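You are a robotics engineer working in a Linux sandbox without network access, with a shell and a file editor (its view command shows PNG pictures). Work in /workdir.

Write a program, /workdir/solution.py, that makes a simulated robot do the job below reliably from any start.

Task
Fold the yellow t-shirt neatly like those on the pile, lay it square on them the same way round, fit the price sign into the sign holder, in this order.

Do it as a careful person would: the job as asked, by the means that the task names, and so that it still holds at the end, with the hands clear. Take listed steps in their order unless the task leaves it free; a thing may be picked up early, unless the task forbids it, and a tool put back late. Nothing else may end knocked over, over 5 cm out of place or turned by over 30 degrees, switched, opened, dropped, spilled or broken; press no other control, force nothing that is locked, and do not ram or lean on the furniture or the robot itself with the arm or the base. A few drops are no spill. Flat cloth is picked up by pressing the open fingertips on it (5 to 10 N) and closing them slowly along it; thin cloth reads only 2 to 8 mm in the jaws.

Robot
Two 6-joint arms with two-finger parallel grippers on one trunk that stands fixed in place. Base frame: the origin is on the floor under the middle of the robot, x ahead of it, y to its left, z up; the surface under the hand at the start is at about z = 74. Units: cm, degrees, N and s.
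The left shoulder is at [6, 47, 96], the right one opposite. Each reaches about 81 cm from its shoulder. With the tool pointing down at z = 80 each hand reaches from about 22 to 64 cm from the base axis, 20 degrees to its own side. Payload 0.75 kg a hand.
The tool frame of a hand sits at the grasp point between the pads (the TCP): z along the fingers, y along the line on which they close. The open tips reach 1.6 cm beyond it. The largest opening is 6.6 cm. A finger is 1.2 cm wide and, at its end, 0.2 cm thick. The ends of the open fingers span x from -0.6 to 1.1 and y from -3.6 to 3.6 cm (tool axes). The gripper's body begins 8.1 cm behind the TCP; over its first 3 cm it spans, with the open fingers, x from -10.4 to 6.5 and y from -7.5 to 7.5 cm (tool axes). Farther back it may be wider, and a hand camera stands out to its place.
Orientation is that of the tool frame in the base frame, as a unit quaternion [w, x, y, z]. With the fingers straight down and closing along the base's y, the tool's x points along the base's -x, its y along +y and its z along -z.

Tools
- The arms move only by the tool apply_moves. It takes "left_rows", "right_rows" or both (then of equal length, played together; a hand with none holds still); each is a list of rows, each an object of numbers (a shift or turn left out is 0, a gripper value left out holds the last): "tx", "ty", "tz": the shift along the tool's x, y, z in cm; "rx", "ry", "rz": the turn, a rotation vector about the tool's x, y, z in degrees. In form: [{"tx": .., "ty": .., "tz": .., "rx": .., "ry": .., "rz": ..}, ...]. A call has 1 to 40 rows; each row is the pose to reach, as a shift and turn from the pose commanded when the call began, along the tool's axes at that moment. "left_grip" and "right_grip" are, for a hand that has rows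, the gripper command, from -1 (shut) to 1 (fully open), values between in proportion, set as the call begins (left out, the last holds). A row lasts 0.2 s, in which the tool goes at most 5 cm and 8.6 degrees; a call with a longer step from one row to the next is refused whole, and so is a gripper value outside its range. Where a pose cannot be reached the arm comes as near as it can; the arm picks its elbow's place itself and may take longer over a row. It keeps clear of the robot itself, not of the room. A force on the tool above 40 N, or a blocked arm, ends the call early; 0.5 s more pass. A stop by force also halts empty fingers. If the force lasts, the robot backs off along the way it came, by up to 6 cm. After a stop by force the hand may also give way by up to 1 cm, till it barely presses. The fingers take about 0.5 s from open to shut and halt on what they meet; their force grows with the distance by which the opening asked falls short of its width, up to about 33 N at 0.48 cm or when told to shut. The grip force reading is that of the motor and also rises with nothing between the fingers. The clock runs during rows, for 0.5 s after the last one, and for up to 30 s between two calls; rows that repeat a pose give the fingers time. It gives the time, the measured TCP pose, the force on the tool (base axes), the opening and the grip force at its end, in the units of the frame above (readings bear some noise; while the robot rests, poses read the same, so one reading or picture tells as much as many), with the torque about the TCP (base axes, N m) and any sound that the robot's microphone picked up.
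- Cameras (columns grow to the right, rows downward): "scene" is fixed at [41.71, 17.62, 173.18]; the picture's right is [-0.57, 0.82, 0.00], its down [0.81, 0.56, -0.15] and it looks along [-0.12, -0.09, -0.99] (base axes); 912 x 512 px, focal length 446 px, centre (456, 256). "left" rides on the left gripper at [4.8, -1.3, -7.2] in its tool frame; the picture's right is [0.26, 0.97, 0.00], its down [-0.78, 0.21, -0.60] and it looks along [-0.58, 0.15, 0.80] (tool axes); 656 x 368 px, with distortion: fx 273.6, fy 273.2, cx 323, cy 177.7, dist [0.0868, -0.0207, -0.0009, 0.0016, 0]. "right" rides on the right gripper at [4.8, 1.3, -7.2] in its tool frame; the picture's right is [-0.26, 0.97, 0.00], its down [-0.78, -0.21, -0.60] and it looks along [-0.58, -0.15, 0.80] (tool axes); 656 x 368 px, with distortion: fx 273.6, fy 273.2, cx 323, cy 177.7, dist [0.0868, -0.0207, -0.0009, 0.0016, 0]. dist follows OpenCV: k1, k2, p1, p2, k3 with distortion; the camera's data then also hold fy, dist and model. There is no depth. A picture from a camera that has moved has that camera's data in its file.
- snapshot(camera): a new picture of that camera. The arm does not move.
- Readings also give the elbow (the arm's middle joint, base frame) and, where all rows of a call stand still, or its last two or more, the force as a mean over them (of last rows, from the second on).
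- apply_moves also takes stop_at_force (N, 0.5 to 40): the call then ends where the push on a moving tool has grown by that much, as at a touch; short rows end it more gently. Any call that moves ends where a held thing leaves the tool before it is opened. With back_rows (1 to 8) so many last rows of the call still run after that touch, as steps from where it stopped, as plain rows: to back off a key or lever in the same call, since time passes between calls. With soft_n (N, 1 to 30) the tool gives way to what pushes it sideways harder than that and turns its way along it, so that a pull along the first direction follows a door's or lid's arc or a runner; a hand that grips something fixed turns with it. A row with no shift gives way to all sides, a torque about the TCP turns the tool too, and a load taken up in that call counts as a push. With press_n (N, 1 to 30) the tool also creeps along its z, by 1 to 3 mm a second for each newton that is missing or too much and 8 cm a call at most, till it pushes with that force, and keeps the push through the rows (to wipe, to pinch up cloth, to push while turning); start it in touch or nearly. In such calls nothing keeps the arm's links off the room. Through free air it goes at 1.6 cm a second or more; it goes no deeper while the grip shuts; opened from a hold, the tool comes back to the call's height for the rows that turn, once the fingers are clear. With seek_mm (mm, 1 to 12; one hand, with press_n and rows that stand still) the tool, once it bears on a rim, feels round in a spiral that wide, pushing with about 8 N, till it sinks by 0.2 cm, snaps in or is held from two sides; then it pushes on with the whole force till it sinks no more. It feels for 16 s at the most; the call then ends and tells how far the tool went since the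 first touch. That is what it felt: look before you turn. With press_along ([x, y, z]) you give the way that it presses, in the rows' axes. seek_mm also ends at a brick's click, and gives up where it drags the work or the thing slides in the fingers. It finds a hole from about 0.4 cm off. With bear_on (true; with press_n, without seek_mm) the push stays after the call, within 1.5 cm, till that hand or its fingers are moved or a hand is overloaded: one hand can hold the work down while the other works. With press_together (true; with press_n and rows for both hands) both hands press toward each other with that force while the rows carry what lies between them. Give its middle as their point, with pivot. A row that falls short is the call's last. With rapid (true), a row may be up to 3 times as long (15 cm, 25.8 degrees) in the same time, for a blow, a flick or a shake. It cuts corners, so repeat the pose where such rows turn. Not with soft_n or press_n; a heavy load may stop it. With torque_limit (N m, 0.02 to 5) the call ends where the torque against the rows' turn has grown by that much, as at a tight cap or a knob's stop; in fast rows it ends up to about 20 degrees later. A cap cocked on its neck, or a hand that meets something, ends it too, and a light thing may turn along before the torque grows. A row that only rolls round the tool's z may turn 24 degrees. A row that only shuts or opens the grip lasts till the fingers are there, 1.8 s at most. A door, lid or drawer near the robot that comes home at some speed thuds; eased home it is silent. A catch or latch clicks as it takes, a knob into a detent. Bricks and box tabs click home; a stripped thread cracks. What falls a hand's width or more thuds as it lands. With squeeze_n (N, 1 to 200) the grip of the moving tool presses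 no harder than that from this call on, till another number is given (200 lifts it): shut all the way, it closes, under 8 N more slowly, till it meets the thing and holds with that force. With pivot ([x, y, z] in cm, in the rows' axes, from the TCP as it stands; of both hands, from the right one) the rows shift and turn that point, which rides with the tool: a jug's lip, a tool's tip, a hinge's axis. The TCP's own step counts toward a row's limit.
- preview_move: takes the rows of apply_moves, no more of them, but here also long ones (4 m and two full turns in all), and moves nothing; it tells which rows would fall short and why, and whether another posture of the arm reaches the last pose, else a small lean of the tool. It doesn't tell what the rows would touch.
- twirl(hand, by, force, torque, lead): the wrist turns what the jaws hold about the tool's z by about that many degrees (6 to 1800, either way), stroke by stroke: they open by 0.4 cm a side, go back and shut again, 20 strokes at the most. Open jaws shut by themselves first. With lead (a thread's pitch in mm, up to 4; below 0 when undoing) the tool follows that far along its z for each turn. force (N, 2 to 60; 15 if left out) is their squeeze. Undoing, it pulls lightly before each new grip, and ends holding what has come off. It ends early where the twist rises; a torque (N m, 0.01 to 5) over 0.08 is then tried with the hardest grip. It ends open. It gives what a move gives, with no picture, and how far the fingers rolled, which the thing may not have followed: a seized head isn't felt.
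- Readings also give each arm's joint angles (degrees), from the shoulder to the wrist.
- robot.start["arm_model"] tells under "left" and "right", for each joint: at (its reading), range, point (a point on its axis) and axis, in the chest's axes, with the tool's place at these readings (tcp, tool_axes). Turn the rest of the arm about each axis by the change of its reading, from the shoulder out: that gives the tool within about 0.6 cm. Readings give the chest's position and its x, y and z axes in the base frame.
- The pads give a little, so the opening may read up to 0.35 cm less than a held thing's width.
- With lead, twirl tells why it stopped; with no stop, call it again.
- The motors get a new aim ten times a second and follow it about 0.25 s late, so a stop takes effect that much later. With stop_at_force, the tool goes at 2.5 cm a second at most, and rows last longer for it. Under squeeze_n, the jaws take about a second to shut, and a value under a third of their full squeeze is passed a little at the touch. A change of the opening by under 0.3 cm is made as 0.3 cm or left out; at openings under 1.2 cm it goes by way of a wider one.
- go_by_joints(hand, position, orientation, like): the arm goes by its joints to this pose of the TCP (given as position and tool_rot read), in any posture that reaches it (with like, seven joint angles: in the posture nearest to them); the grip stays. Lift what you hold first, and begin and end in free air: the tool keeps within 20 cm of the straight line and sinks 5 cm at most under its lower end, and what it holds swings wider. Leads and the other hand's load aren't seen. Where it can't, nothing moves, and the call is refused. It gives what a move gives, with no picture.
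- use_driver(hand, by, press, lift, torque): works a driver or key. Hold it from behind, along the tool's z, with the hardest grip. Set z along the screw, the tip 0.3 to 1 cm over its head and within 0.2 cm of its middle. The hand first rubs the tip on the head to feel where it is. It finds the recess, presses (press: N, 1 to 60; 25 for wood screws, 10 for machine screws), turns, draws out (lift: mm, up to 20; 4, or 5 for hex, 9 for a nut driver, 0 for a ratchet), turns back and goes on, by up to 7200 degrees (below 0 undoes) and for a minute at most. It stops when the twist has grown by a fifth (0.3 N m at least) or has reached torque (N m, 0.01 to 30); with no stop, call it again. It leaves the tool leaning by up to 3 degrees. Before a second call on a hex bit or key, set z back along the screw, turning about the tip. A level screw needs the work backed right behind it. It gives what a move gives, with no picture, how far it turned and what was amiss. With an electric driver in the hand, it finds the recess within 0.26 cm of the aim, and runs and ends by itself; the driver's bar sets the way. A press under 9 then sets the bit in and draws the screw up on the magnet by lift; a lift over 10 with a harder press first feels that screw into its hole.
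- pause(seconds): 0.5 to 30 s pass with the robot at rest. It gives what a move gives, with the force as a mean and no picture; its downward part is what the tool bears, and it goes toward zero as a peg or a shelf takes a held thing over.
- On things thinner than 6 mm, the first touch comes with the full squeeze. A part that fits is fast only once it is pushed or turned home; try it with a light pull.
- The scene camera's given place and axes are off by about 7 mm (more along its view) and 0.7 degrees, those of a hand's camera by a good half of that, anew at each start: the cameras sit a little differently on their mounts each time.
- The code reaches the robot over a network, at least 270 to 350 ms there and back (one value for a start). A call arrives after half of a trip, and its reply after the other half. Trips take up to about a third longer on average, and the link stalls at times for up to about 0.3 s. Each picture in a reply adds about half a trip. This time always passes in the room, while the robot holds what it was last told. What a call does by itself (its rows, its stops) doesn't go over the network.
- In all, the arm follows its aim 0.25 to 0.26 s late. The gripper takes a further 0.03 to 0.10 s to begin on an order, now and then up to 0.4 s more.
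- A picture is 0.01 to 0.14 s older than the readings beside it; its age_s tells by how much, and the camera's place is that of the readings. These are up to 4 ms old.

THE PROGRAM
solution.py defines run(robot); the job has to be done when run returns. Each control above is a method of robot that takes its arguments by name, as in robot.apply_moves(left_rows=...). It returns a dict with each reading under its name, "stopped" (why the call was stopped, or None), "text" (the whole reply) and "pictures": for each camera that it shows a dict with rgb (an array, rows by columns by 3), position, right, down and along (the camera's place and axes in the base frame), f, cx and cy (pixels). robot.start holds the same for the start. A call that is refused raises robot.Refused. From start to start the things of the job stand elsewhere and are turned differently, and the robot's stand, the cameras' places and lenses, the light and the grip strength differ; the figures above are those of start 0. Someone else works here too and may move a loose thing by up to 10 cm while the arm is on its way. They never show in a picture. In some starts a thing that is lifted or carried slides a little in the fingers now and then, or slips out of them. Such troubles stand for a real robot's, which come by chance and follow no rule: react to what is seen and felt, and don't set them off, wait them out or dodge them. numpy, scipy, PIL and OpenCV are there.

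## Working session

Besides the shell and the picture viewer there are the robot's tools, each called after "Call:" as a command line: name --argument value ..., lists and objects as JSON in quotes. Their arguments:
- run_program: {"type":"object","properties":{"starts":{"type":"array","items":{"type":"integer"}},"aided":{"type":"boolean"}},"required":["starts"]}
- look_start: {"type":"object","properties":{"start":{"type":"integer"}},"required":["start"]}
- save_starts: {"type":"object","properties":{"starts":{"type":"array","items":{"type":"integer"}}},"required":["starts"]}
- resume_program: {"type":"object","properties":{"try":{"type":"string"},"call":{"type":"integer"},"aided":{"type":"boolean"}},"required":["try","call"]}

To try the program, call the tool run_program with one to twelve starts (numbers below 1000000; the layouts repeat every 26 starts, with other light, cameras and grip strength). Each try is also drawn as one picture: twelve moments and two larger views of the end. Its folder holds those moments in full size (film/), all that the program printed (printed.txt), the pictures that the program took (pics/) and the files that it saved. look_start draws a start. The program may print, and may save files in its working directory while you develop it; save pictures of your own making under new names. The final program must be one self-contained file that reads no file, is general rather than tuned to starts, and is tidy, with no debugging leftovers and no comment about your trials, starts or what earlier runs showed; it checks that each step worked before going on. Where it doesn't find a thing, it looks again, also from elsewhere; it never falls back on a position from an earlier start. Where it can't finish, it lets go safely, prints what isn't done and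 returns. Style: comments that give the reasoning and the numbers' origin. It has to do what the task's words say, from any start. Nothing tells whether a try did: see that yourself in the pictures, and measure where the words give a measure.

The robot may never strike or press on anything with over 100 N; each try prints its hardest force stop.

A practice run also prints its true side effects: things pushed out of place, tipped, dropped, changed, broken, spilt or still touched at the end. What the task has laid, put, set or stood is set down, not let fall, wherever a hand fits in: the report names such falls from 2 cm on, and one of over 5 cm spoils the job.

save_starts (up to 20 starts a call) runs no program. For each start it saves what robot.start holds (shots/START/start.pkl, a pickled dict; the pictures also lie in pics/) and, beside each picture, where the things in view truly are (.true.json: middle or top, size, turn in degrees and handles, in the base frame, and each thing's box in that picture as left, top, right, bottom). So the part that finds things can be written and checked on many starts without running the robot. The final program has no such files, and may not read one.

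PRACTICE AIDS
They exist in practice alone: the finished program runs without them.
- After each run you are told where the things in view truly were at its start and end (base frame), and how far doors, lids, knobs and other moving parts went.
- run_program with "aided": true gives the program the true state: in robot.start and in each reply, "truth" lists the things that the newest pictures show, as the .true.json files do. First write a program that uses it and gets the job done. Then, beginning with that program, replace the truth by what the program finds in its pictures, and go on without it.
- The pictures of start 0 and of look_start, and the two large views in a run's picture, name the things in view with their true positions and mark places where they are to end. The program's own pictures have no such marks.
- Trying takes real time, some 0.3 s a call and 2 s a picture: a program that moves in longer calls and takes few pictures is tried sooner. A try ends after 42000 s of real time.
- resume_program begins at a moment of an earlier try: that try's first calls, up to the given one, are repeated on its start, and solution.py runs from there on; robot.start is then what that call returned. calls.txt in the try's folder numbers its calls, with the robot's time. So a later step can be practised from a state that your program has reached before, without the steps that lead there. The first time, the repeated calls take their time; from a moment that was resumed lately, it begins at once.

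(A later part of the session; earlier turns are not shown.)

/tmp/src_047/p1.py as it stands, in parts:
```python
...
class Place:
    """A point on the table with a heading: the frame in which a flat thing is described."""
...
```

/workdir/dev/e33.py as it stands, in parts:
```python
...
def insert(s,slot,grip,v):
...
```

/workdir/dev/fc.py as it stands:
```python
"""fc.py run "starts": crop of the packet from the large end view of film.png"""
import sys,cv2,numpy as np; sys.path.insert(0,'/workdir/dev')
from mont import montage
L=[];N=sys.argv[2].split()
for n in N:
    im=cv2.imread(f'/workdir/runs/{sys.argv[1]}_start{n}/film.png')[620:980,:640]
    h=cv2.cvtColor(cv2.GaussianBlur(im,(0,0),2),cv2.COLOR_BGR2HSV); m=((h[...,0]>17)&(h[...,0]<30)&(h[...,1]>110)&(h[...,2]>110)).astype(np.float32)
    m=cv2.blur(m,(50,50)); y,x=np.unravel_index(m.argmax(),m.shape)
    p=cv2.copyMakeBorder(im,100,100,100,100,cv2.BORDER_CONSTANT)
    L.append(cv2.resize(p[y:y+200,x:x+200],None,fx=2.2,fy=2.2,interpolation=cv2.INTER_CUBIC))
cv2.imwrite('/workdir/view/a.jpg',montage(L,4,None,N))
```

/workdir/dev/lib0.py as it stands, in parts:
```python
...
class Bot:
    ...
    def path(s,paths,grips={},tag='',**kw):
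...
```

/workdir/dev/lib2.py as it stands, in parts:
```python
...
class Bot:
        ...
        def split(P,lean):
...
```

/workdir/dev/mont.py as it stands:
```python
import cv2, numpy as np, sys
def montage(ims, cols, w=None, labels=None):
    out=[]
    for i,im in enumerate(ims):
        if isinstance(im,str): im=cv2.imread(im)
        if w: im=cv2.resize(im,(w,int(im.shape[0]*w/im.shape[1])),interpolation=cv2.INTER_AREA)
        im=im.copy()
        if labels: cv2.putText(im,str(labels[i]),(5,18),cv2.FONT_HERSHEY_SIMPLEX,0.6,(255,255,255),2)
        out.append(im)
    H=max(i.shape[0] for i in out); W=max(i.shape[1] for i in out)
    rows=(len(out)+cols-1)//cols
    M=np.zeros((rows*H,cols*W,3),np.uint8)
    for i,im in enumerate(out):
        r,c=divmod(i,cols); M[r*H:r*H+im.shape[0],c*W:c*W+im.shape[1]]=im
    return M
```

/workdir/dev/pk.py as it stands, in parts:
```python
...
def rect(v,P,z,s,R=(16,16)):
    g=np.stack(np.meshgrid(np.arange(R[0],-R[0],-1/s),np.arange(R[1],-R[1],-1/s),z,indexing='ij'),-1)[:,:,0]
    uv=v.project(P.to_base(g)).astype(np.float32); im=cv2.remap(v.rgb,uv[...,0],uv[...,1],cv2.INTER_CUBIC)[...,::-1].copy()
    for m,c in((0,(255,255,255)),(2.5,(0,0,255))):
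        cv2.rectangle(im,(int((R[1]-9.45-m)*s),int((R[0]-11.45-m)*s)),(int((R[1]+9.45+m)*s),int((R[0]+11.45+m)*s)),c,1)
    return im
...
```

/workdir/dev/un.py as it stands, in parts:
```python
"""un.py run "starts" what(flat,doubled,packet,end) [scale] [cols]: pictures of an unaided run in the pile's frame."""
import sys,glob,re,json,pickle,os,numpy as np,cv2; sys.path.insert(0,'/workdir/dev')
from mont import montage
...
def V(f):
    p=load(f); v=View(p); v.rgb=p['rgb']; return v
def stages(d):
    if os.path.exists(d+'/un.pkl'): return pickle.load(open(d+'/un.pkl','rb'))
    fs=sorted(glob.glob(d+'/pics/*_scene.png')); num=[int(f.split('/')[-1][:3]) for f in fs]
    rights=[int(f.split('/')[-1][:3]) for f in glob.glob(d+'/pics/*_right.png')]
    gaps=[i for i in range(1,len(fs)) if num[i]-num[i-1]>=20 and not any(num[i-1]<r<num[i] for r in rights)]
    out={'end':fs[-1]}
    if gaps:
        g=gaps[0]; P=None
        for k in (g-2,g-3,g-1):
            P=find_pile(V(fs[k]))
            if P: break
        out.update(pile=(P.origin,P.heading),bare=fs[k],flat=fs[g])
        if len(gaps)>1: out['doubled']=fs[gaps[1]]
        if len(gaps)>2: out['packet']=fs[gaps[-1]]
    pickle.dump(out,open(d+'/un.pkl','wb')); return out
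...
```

```bash
cd /workdir && python3 dev/un.py 047 "234 235 236 237 238 239 240 241 242 243 244 245" packet 12 4 2>&1 | tail; cp view/a.jpg view/p047.jpg; python3 dev/fc.py 047 "234 235 236 237 238 239 240 241 242 243 244 245"; cp view/a.jpg view/f047.jpg
```

```text
(no output)
```

View /workdir/view/p047.jpg

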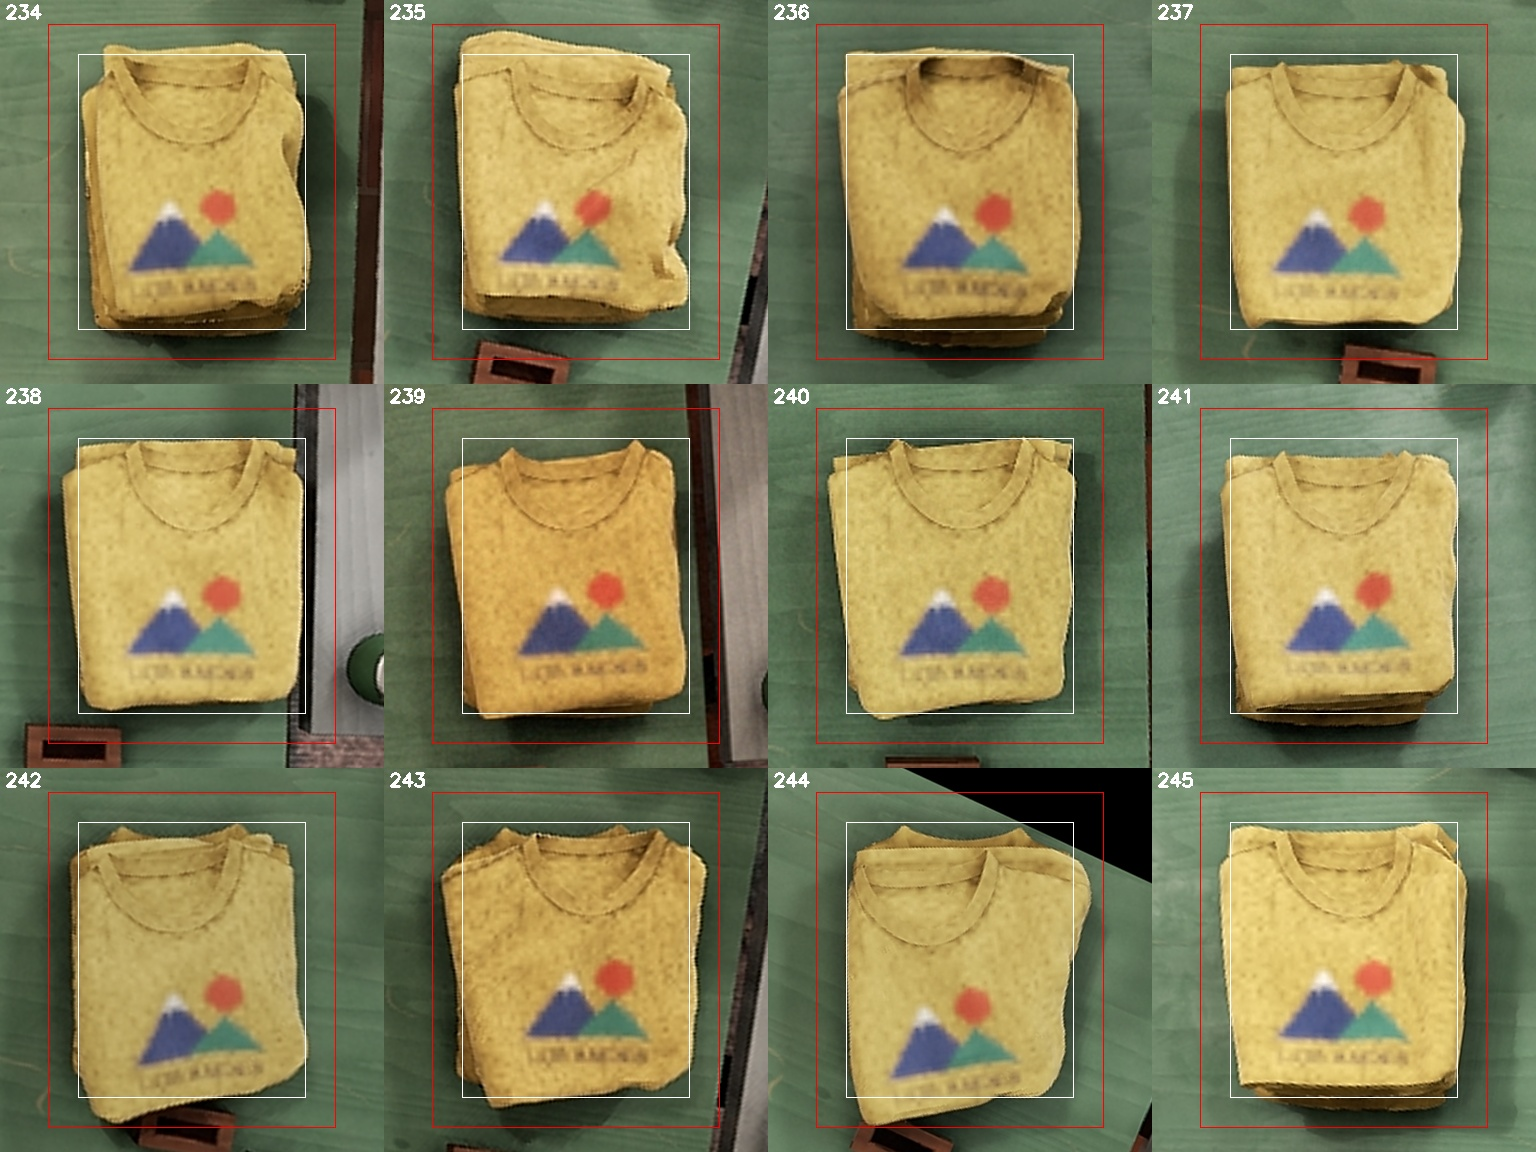

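View /workdir/view/f047.jpg

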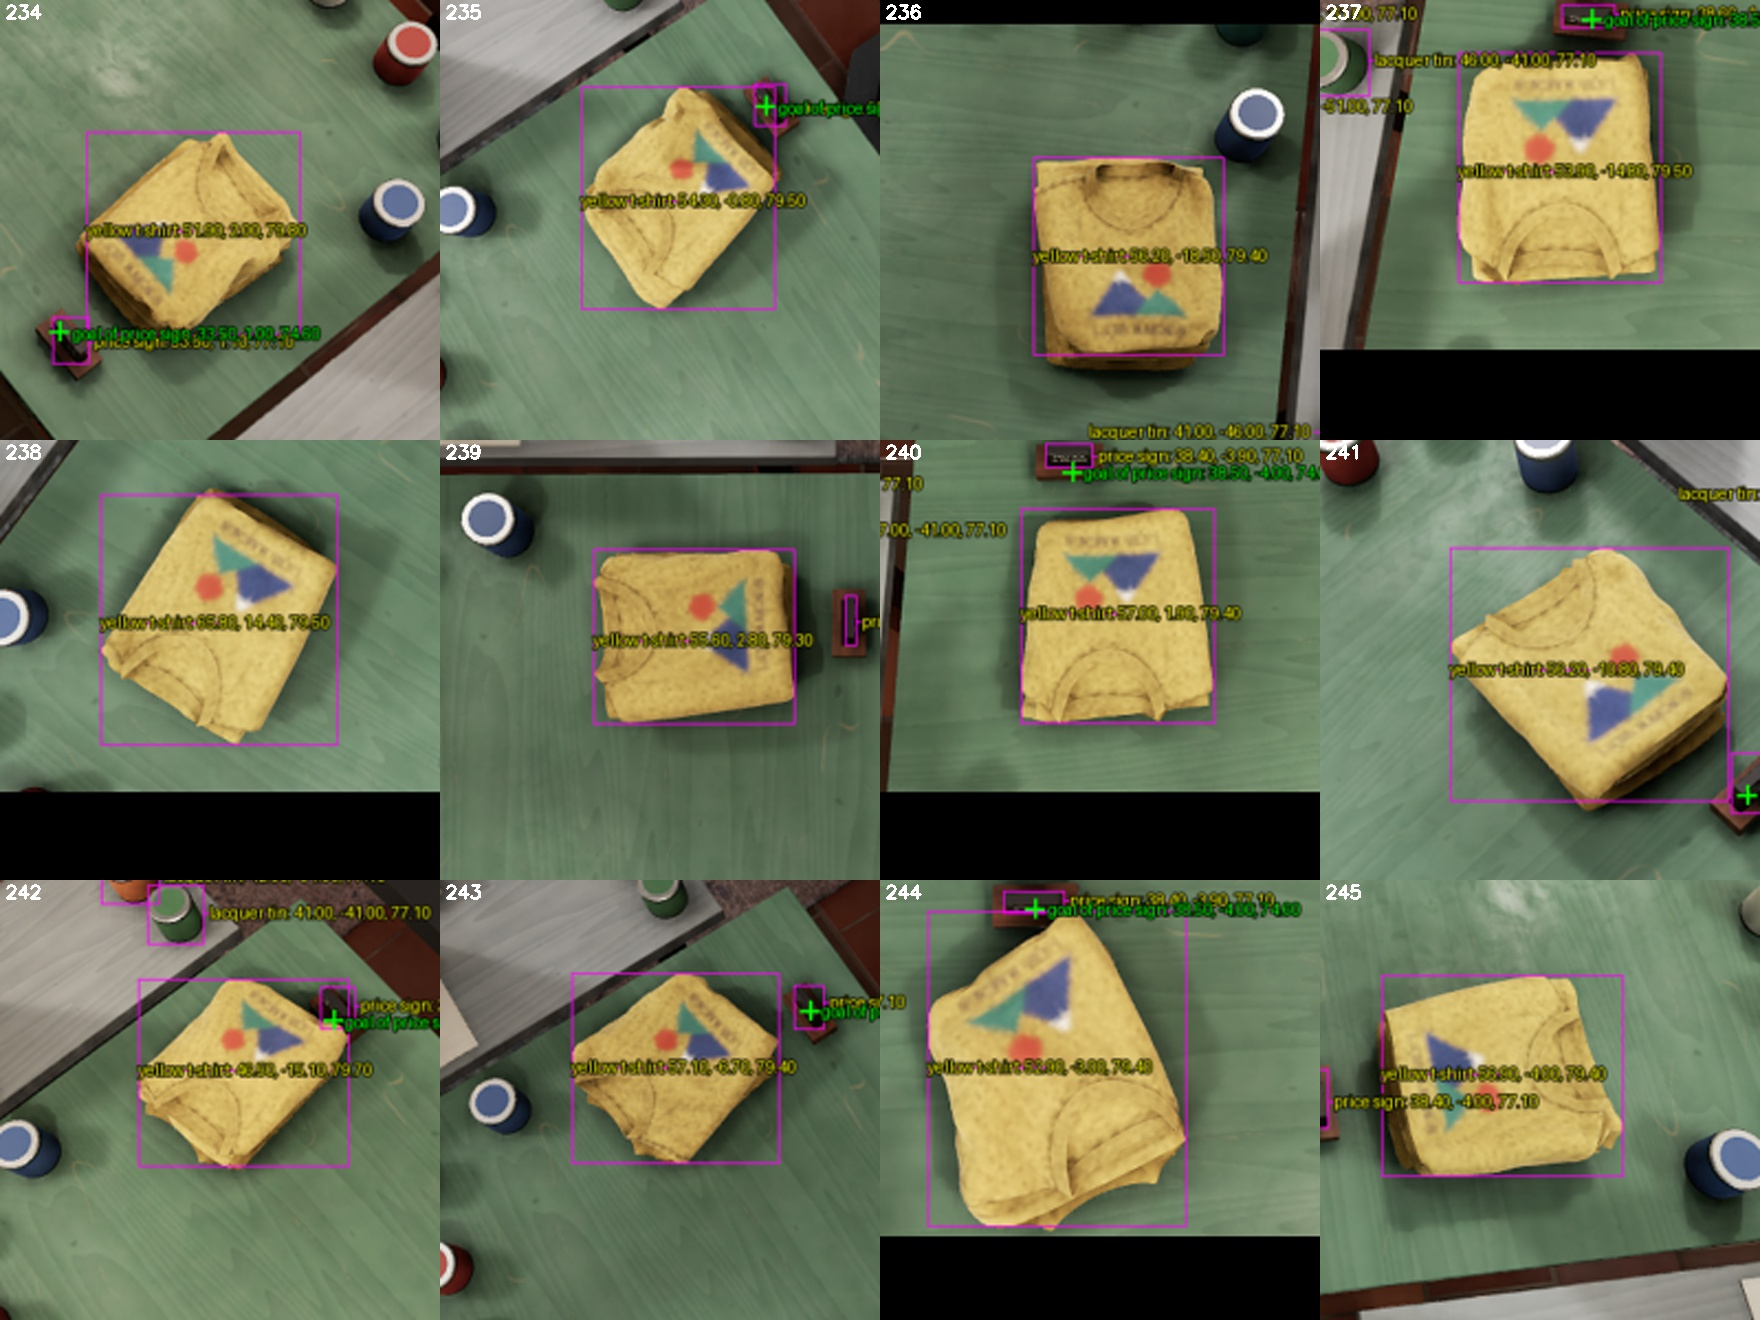

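```bash
cd /workdir && python3 dev/un.py 047 "234 235 242 244 240 243" flat,doubled 10 4 2>&1 | tail; head -c 1500 runs/047_start244/calls.txt; ls runs/047_start244/pics/*.png runs/047_start242/pics/*.png | xargs -n1 basename | tr '\n' ' '
```

```text
1 1.9 s go_by_joints
2 4.6 s go_by_joints
3 4.9 s snapshot
4 10.6 s apply_moves
5 10.9 s snapshot
6 13.0 s apply_moves
7 13.3 s snapshot
8 15.9 s apply_moves
9 16.3 s snapshot
10 18.3 s apply_moves
11 18.7 s snapshot
12 20.5 s apply_moves
13 20.9 s snapshot
14 25.1 s go_by_joints
15 28.9 s go_by_joints
16 29.3 s snapshot
17 29.9 s snapshot
18 30.7 s snapshot
19 36.8 s apply_moves
20 37.1 s snapshot
21 38.4 s apply_moves
22 40.9 s go_by_joints
23 43.8 s snapshot
24 44.8 s snapshot
25 47.7 s apply_moves
26 48.0 s snapshot
27 50.1 s go_by_joints
28 53.4 s apply_moves
29 53.7 s snapshot
30 56.1 s apply_moves
31 59.2 s apply_moves
32 61.6 s apply_moves
33 62.9 s apply_moves
34 64.5 s apply_moves
35 65.5 s apply_moves
36 67.8 s go_by_joints
37 68.2 s snapshot
38 74.7 s apply_moves
39 75.0 s snapshot
40 78.9 s apply_moves
41 80.4 s apply_moves
42 82.2 s apply_moves
43 83.6 s apply_moves
44 84.7 s apply_moves
45 86.5 s apply_moves
46 87.8 s apply_moves
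47 89.3 s apply_moves
48 91.7 s apply_moves
49 92.9 s apply_moves
50 98.8 s apply_moves
51 101.7 s apply_moves
52 105.4 s apply_moves
53 107.7 s apply_moves
54 113.0 s apply_moves
55 115.5 s apply_moves
56 117.1 s apply_moves
57 118.4 s apply_moves
58 120.6 s go_by_joints
59 123.3 s go_by_joints
60 123.7 s snapshot
61 130.3 s apply_moves
62 130.6 s snapshot
63 133.5 s apply_moves
64 135.0 s apply_moves
65 136.9 s apply_moves
66 138.1 s apply_moves
67 139.7 s apply_moves
68 141.2 s apply_moves
69 142.4 s apply_moves
70 144.3 s apply_mov000_left.png 000_right.png 000_scene.png 004_scene.png 007_scene.png 009_scene.png 011_scene.png 013_scene.png 018_scene.png 019_scene.png 020_scene.png 023_right.png 026_scene.png 027_scene.png 029_left.png 033_scene.png 043_scene.png 046_scene.png 056_scene.png 057_scene.png 060_scene.png 087_scene.png 089_scene.png 123_scene.png 125_scene.png 140_scene.png 164_scene.png 165_scene.png 167_scene.png 175_scene.png 176_scene.png 180_right.png 183_right.png 226_scene.png 230_right.png 233_right.png 265_right.png 000_left.png 000_right.png 000_scene.png 003_scene.png 006_scene.png 008_scene.png 010_scene.png 012_scene.png 014_scene.png 018_scene.png 019_scene.png 020_scene.png 023_right.png 026_scene.png 027_scene.png 029_left.png 033_scene.png 043_scene.png 046_scene.png 074_scene.png 077_scene.png 112_scene.png 114_scene.png 127_scene.png 137_scene.png 147_scene.png 171_scene.png 172_scene.png 178_right.png 184_right.png 218_right.png 
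```

View /workdir/view/a.jpg

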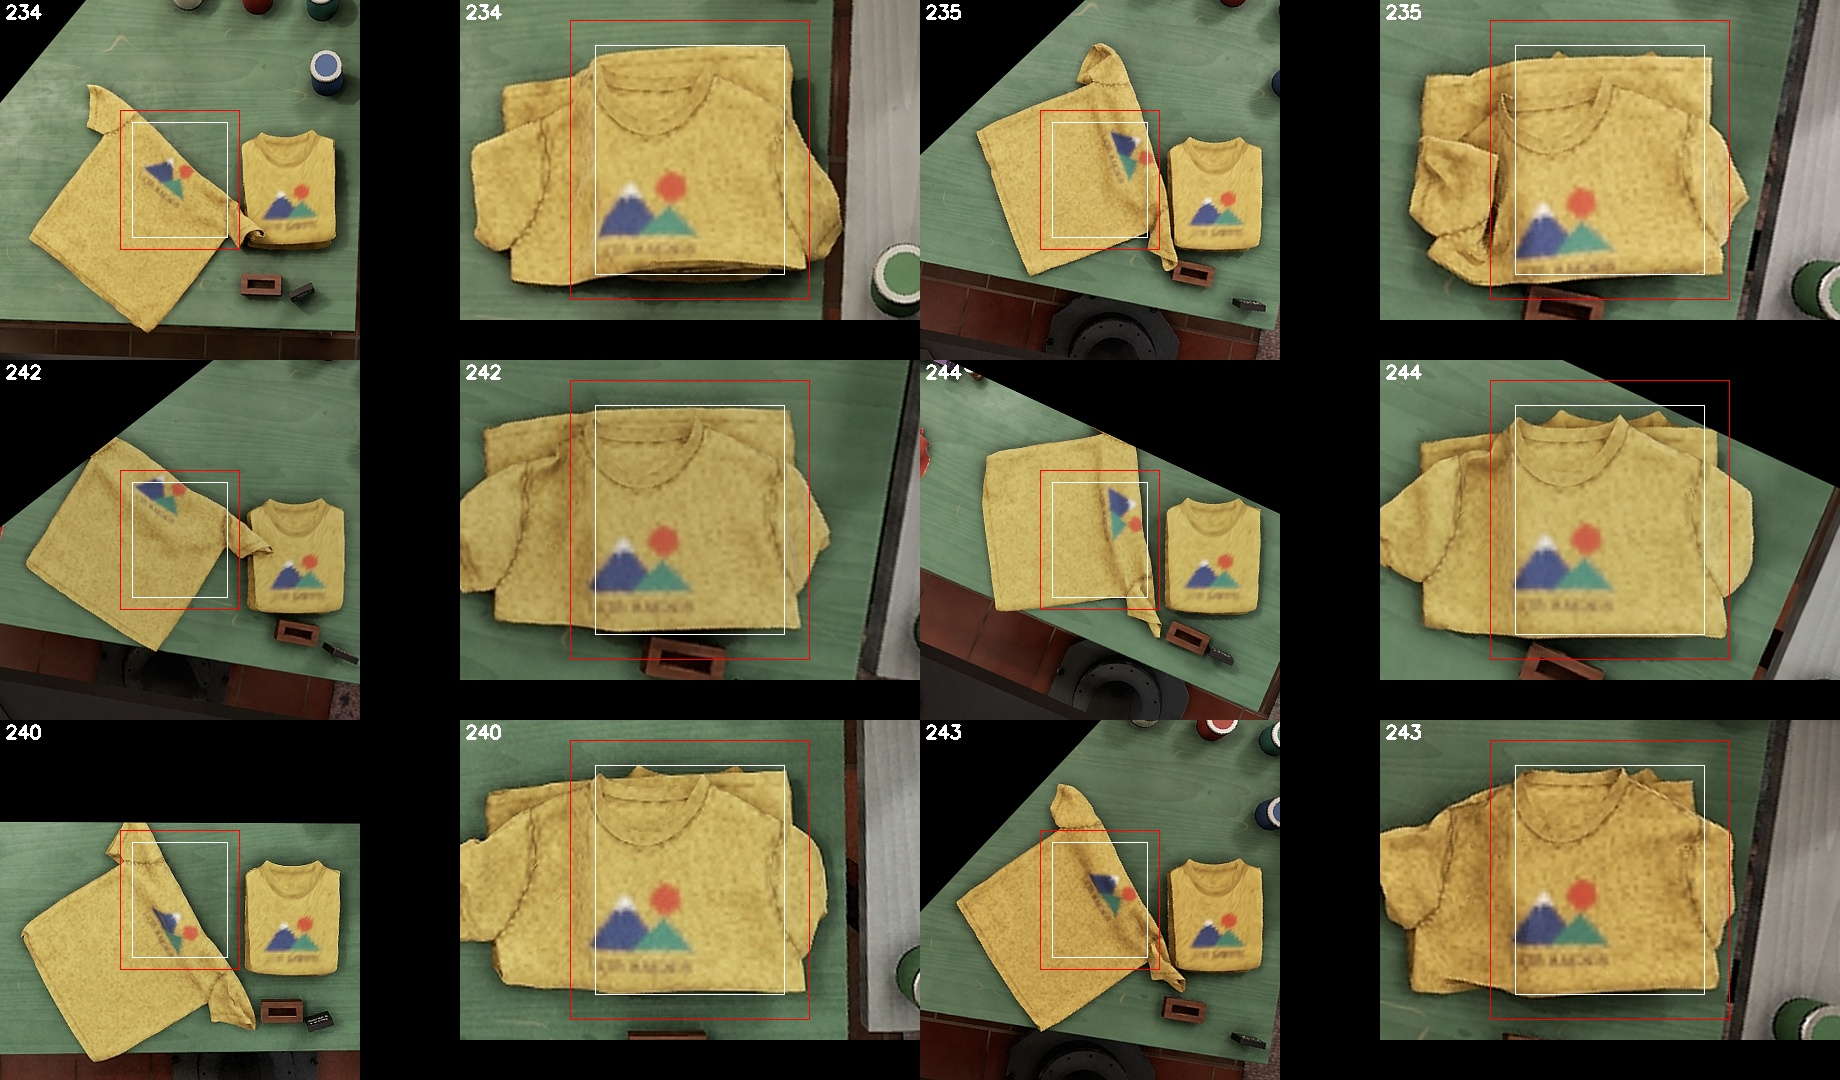

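```bash
cd /workdir && cat > dev/hh.py <<'E'
"""hh.py run "starts": pictures between doubled and packet in the pile frame"""
import sys; sys.path.insert(0,'/workdir/dev')
from un import *
L=[]
for n in sys.argv[2].split():
    d=f'/workdir/runs/{sys.argv[1]}_start{n}'; S=stages(d); P=Place(*S['pile']); fs=sorted(glob.glob(d+'/pics/*_scene.png'))
    i,j=fs.index(S['doubled']),fs.index(S['packet'])
    for f in [fs[i]]+fs[i+2:j]: L.append((rect(V(f),P,77,8,(20,28)),n+' '+f.split('/')[-1][:3]))
cv2.imwrite('/workdir/view/a.jpg',montage([a for a,_ in L],4,None,[b for _,b in L]))
E
python3 dev/hh.py 047 "244 242 235 234 240"; for n in 234 235 236 237 238 239 240 241 242 243 244 245; do echo $n $(ls runs/047_start$n/pics/*.png | xargs -n1 basename | sed 's/_scene.png//; s/_right.png/r/; s/_left.png/l/' | tail -n +12 | tr '\n' ' '); done
```

```text
234 022r 025 027 037 040 050 051 054 082 084 122 124 146 170 171 173 181 182 188r 194r 228r
235 023r 033r 066 067 069 079 082 091 092 094 119 121 163 165 182 206 207 209 217 218 224r 229r 262r
236 022r 025 027 037 040 050 051 054 081 083 124 126 139 163 164 166 174 176 184 185 189r 192r 227r
237 023r 026 027 029l 033 043 046 055 056 059 086 088 119 121 137 147 171 172 174 182 183 189r 192r 226r
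238 022r 031r 065 066 067 069l 073 082 085 094 095 097 121 123 155 157 170 193 194 196 204 206 214 216 224 226 234 235 241r 246r 279r
239 022r 032r 065 066 068 078 080 089 090 092 117 119 152 154 169 193 194 196 204 205 211r 216r 251r
240 022r 025 027 037 040 050 051 054 079 082 114 116 129 153 154 156 165 166 172r 178r 213r
241 023r 026 028 038 041 051 052 055 083 085 119 121 137 149 159 183 184 186 194 195 199r 204r 238r
242 023r 026 027 029l 033 043 046 056 057 060 087 089 123 125 140 164 165 167 175 176 180r 183r 226 230r 233r 265r
243 021 024r 027 028 030l 034 044 047 057 058 061 090 092 133 135 148 172 173 179r 183r 215r
244 020 023r 026 027 029l 033 043 046 074 077 112 114 127 137 147 171 172 178r 184r 218r
245 023r 026 028 038 041 071 074 109 111 124 134 158 159 165r 171r 206r
```

View /workdir/view/a.jpg

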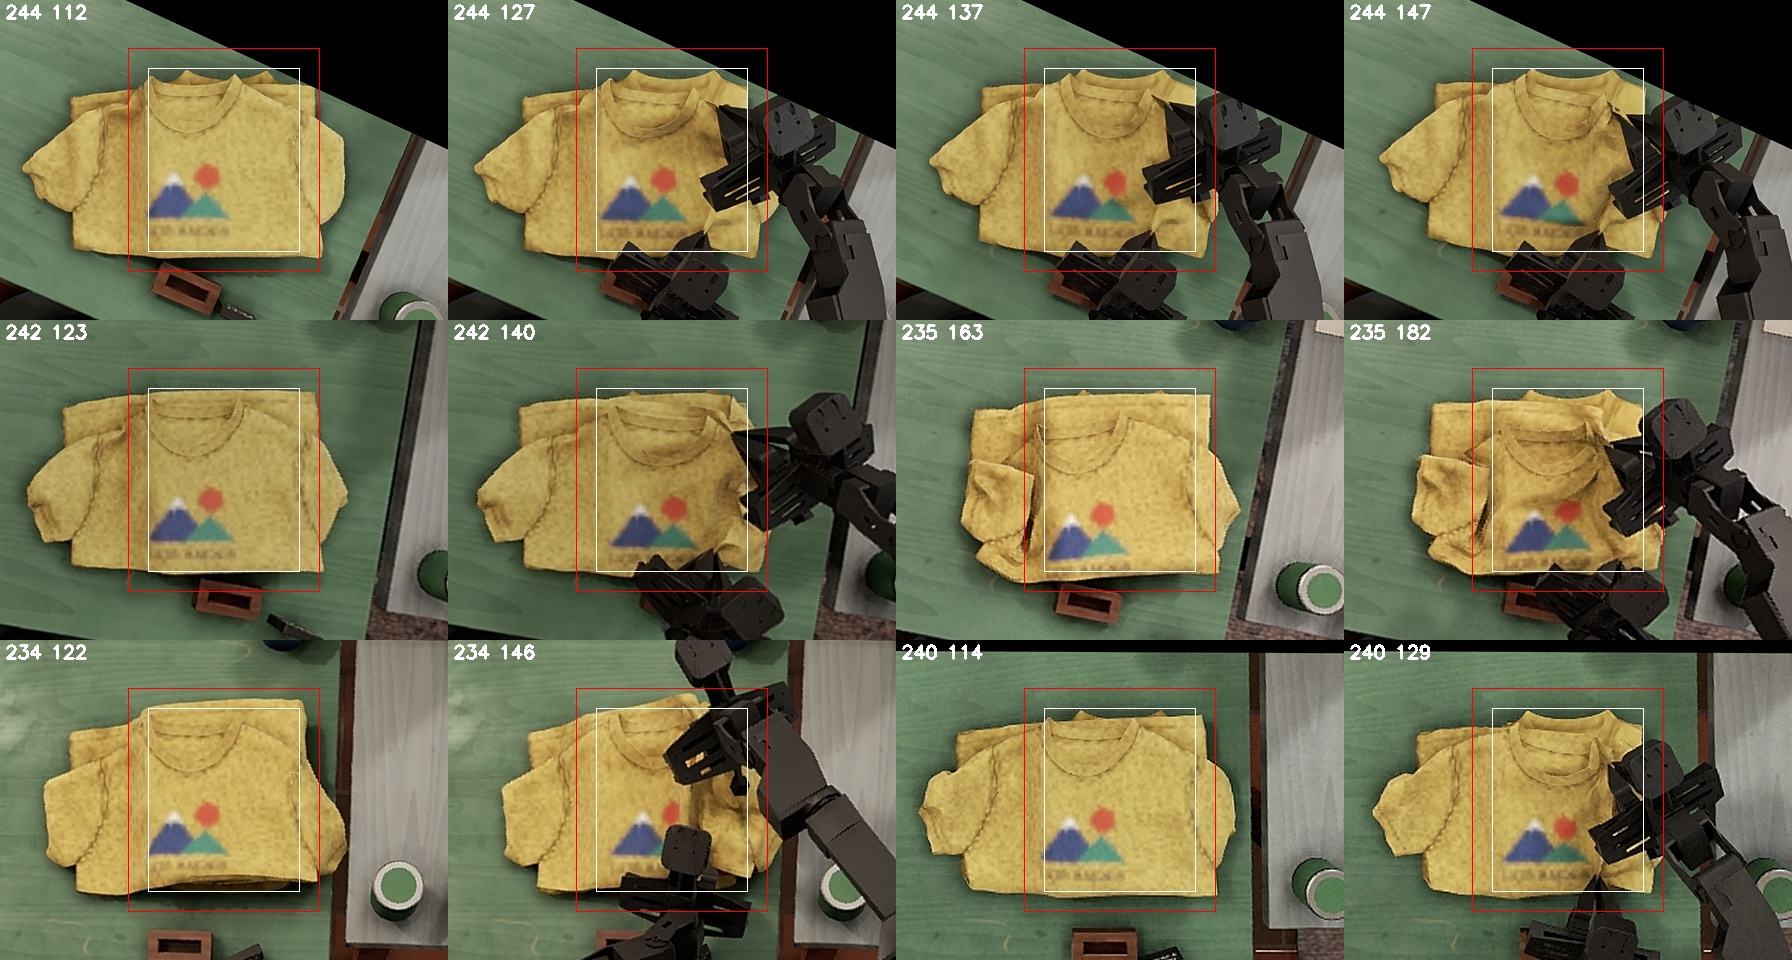

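```bash
cd /workdir && cat src/dev.py; grep -B3 -A1 "^HEM" runs/046_start213/log.txt | cut -c1-260; grep -c "^HEM" runs/0{35,36,38,39,40,43,46}_*/log.txt | tr '\n' ' '
```

```text
import time, pickle, sys
_F=open('log.txt','w'); _T0=time.time(); _N=[0]
def log(*a): print(*[np.round(x,2) if isinstance(x,(np.ndarray,float)) else x for x in a],file=_F,flush=True)
Place.__repr__=lambda s:'(%.1f %.1f h%.1f)'%(s.origin[0],s.origin[1],s.heading)
def _note(s,hands):
    L=s.reply; f=sys._getframe(1)
    while isinstance(f.f_locals.get('self'),Arms) and f.f_code.co_name not in('park',): f=f.f_back
    extra=[l[:150] for l in L['text'].split('\n') if l and not l.startswith(('clock','left_','right_','chest','stops so far')) and 'joints allow' not in l]
    log(f"[{_N[0]} {f.f_code.co_name} t={L['clock']} w={time.time()-_T0:.0f}]",' | '.join(f"{h[0]} {np.round(L[h+'_position'],1)} e{np.round(s.lag(h),1)} F{np.round(L[h+'_ft_force']).astype(int)} o{L[h+'_opening']} g{L[h+'_grip_force']} q{np.round(L[h+'_joint angles'][3:]).astype(int)}" for h in hands),extra or '')
Arms.note=_note
def balls(q): return np.array([(0,0,.8,q[0]),(0,0,-2,q[1]),(0,0,-5,q[2])]+[(0,y,-q[3],q[4]) for y in np.linspace(-q[5],q[5],5)]+[(-q[6],y,-q[7],q[8]) for y in(-1,1)]+[(-5,0,-11,q[9]),(q[10],0,-q[11],q[12])]+[(0,0,-z,q[13]) for z in(13,16,19,22)])
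BS=[balls([.8,1.5,2.2,9.5,2,5.5,8.2,8.5,2.5,2,4.5,9,2,3.]),balls([0.8,1.2,2.1,8.4,1.5,5.1,8.4,11.,1.2,1.9,4.2,9.,1.7,4.9])]
def gap(a,b):
    return min((np.linalg.norm((a[0]+a[1].apply(B[:,:3]))[:,None]-(b[0]+b[1].apply(B[:,:3])),axis=-1)-B[:,3][:,None]-B[:,3]).min() for B in BS)
_play=Arms.play
def play(self,rows,*a,**k):
    for h,p in rows.items():
        m=min(posture(h,*q)[0] for q in p)
        if m<0: log('   REACH',_N[0]+1,h,round(m,1))
    n=len(next(iter(rows.values()))); g=[gap(*[rows[h][i] if h in rows else self.aimed[h] for h in HANDS]) for i in range(0,n,2)]
    if min(g)<1: log('   GAP',_N[0]+1,round(min(g),1),int(np.argmin(g))*2,n)
    return _play(self,rows,*a,**k)
Arms.play=play
TRUTH={}
class Spy:
    def __init__(s,r): s.r=r; s.start=r.start; s.Refused=r.Refused; s.keep(r.start); s.saved=[]; s.last=r.start
    def keep(s,res):
        T={}
        for t in res.get('truth') or []: T.setdefault(t['name'],[]).append(t)
        TRUTH.update(T); return T
    def __getattr__(s,k):
        def f(**a):
            res=getattr(s.r,k)(**a); _N[0]+=1
            if 'left_position' in res: s.last=res
            if k=='snapshot':
                T=s.keep(res); s.saved.append({'n':_N[0],'camera':a['camera'],'truth':T,**{q:v for q,v in s.last.items() if q not in('pictures','truth','text')}}); pickle.dump(s.saved,open('snaps.pkl','wb'))
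                log('  snap',_N[0],a['camera'],*([('own',t['own_corners'],t['neck'],t['top_z']) for t in T.get('yellow t-shirt',[])] if a['camera']=='scene' else [(t['centre'],t['yaw'],t['tilt']) for t in T.get('price sign',[])]),*[(t['centre'][:2],t['yaw']+90) for t in T.get('folded yellow t-shirt',[])])
            return res
        return f
_run=run
def run(robot):
    try: main(Spy(robot))
    except Exception as e:
        import traceback; log(traceback.format_exc()); print('EXC',repr(e)[:200])
def cheat(self,spots,cloth):
    t=TRUTH.get('yellow t-shirt')
    if t:
        o=np.array(t[0]['own_corners'])*vec(1,1,0); log('TIPS %.1f %.1f'%(np.linalg.norm(spots['right']-o[2]),np.linalg.norm(spots['left']-o[3])))
    return spots
Job.cheat=cheat
def rel(P):
    t=TRUTH.get('yellow t-shirt')
    if not t: return
    t=t[0]; c=P.to_own(np.array(t['corners']))[:,:2]; c=c[np.argsort(np.arctan2(c[:,1],c[:,0]))]
    log('   REL',P.to_own(np.array(t['own_corners']+[t['neck']]))[:,:2].ravel().round(1).tolist(),c.ravel().round(1).tolist(),t['top_z'])
def state(j,tag,P=None):
    v=next(j.views()); log('STATE',tag,TRUTH.get('yellow t-shirt',[0])[0])
    if P: rel(P)
    return v
HELD AT [ 4.14 -7.94 79.14] [20.26 -7.82 78.42] [-7.9  -5.34 79.14] [ 8.2  -6.15 78.42] {'right': np.float64(24.426517389404232), 'left': np.float64(-39.801180844965)}
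[169 carry t=326.8 w=4558] r [ 60.5 -16.9  86.2] e[-0.4 -0.  -3.3] F[ 6  3 -2] o0.29 g30.9 q[73  7 34  4] 
  snap 170 scene ('own', [[64.5, 7.5, 74.2], [62.4, -17.3, 83.3], [56.2, -20.3, 74.2], [55.0, 10.2, 74.9]], [63.4, -7.7, 83.1], 86.5) ([55.3, -9.0], -3.0) ([55.2, -8.7], -7.0)
HEM 0.0 0.0 0.29 [-2.42  0.29  6.67]
[171 carry t=329.3 w=4650] r [ 62.5 -17.1  79.8] e[-0.5  0.2 -0.3] F[-7 -3  8] o0.29 g30.7 q[71 10 25 -1] 
--
GRIP right [(0.38, 8.9), (0.32, 31.4)]
[180 carry t=344.4 w=5193] r [ 61.6 -17.8  87.8] e[-0.  -0.  -1.7] F[ 5  3 -3] o0.32 g31.5 q[72  8 34  1] 
  snap 181 scene ('own', [[65.1, 6.3, 74.2], [63.1, -17.7, 84.4], [60.5, -20.1, 75.7], [55.8, 9.3, 75.1]], [64.6, -10.2, 83.3], 88.7) ([55.1, -8.4], 2.0) ([54.9, -7.8], -2.0)
HEM 0.0 0.0 0.32 [-2.02  0.27  8.33]
[182 carry t=346.9 w=5259] r [ 63.5 -18.1  80.7] e[-0.2  0.   0.6] F[-5 -2  2] o0.32 g31.3 q[70 12 26 -3] 
--
GRIP right [(0.67, 26.2)]
[190 carry t=361.6 w=5545] r [ 59.5 -17.3  86.3] e[-0.6  0.1 -3. ] F[ 4  2 -3] o0.64 g24.6 q[79  7 29  3] 
  snap 191 scene ('own', [[65.3, 5.2, 74.2], [61.5, -16.3, 82.4], [59.3, -19.3, 74.9], [56.6, 9.0, 75.1]], [64.3, -12.3, 82.0], 88.1) ([54.9, -8.1], 4.0) ([54.7, -7.3], 0.0)
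HEM 0.0 0.0 0.64 [-2.53  0.37  6.99]
   GAP 192 0.5 4 7
runs/035_start53/log.txt:1 runs/035_start54/log.txt:0 runs/035_start55/log.txt:2 runs/035_start61/log.txt:1 runs/035_start64/log.txt:2 runs/035_start65/log.txt:1 runs/035_start66/log.txt:1 runs/035_start68/log.txt:1 runs/035_start70/log.txt:1 runs/035_start71/log.txt:1 runs/035_start73/log.txt:1 runs/035_start77/log.txt:1 runs/036_start53/log.txt:0 runs/036_start54/log.txt:1 runs/036_start55/log.txt:0 runs/036_start60/log.txt:1 runs/036_start68/log.txt:0 runs/036_start70/log.txt:1 runs/036_start79/log.txt:1 runs/036_start80/log.txt:1 runs/036_start81/log.txt:1 runs/036_start86/log.txt:2 runs/036_start91/log.txt:1 runs/036_start94/log.txt:1 runs/038_start104/log.txt:1 runs/038_start107/log.txt:1 runs/038_start112/log.txt:1 runs/038_start117/log.txt:1 runs/038_start120/log.txt:1 runs/038_start122/log.txt:0 runs/038_start123/log.txt:1 runs/038_start127/log.txt:1 runs/038_start129/log.txt:2 runs/038_start135/log.txt:1 runs/039_start104/log.txt:0 runs/039_start107/log.txt:1 runs/039_start112/log.txt:2 runs/039_start117/log.txt:2 runs/039_start120/log.txt:3 runs/039_start121/log.txt:3 runs/039_start122/log.txt:1 runs/039_start123/log.txt:1 runs/039_start125/log.txt:2 runs/039_start127/log.txt:1 runs/039_start129/log.txt:0 runs/039_start135/log.txt:1 runs/040_start108/log.txt:1 runs/040_start110/log.txt:2 runs/040_start112/log.txt:1 runs/040_start113/log.txt:1 runs/040_start117/log.txt:1 runs/040_start118/log.txt:2 runs/040_start119/log.txt:2 runs/040_start122/log.txt:1 runs/040_start123/log.txt:2 runs/040_start124/log.txt:1 runs/040_start126/log.txt:3 runs/040_start135/log.txt:1 runs/043_start157/log.txt:1 runs/043_start158/log.txt:2 runs/043_start160/log.txt:3 runs/043_start161/log.txt:3 runs/043_start169/log.txt:1 runs/043_start172/log.txt:1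 runs/043_start173/log.txt:1 runs/043_start174/log.txt:1 runs/043_start175/log.txt:3 runs/043_start180/log.txt:1 runs/043_start181/log.txt:1 runs/043_start199/log.txt:1 runs/046_start210/log.txt:1 runs/046_start212/log.txt:1 runs/046_start213/log.txt:3 runs/046_start216/log.txt:1 runs/046_start217/log.txt:2 runs/046_start221/log.txt:1 runs/046_start224/log.txt:2 runs/046_start225/log.txt:1 runs/046_start226/log.txt:1 runs/046_start227/log.txt:1 runs/046_start231/log.txt:3 runs/046_start233/log.txt:2 
```

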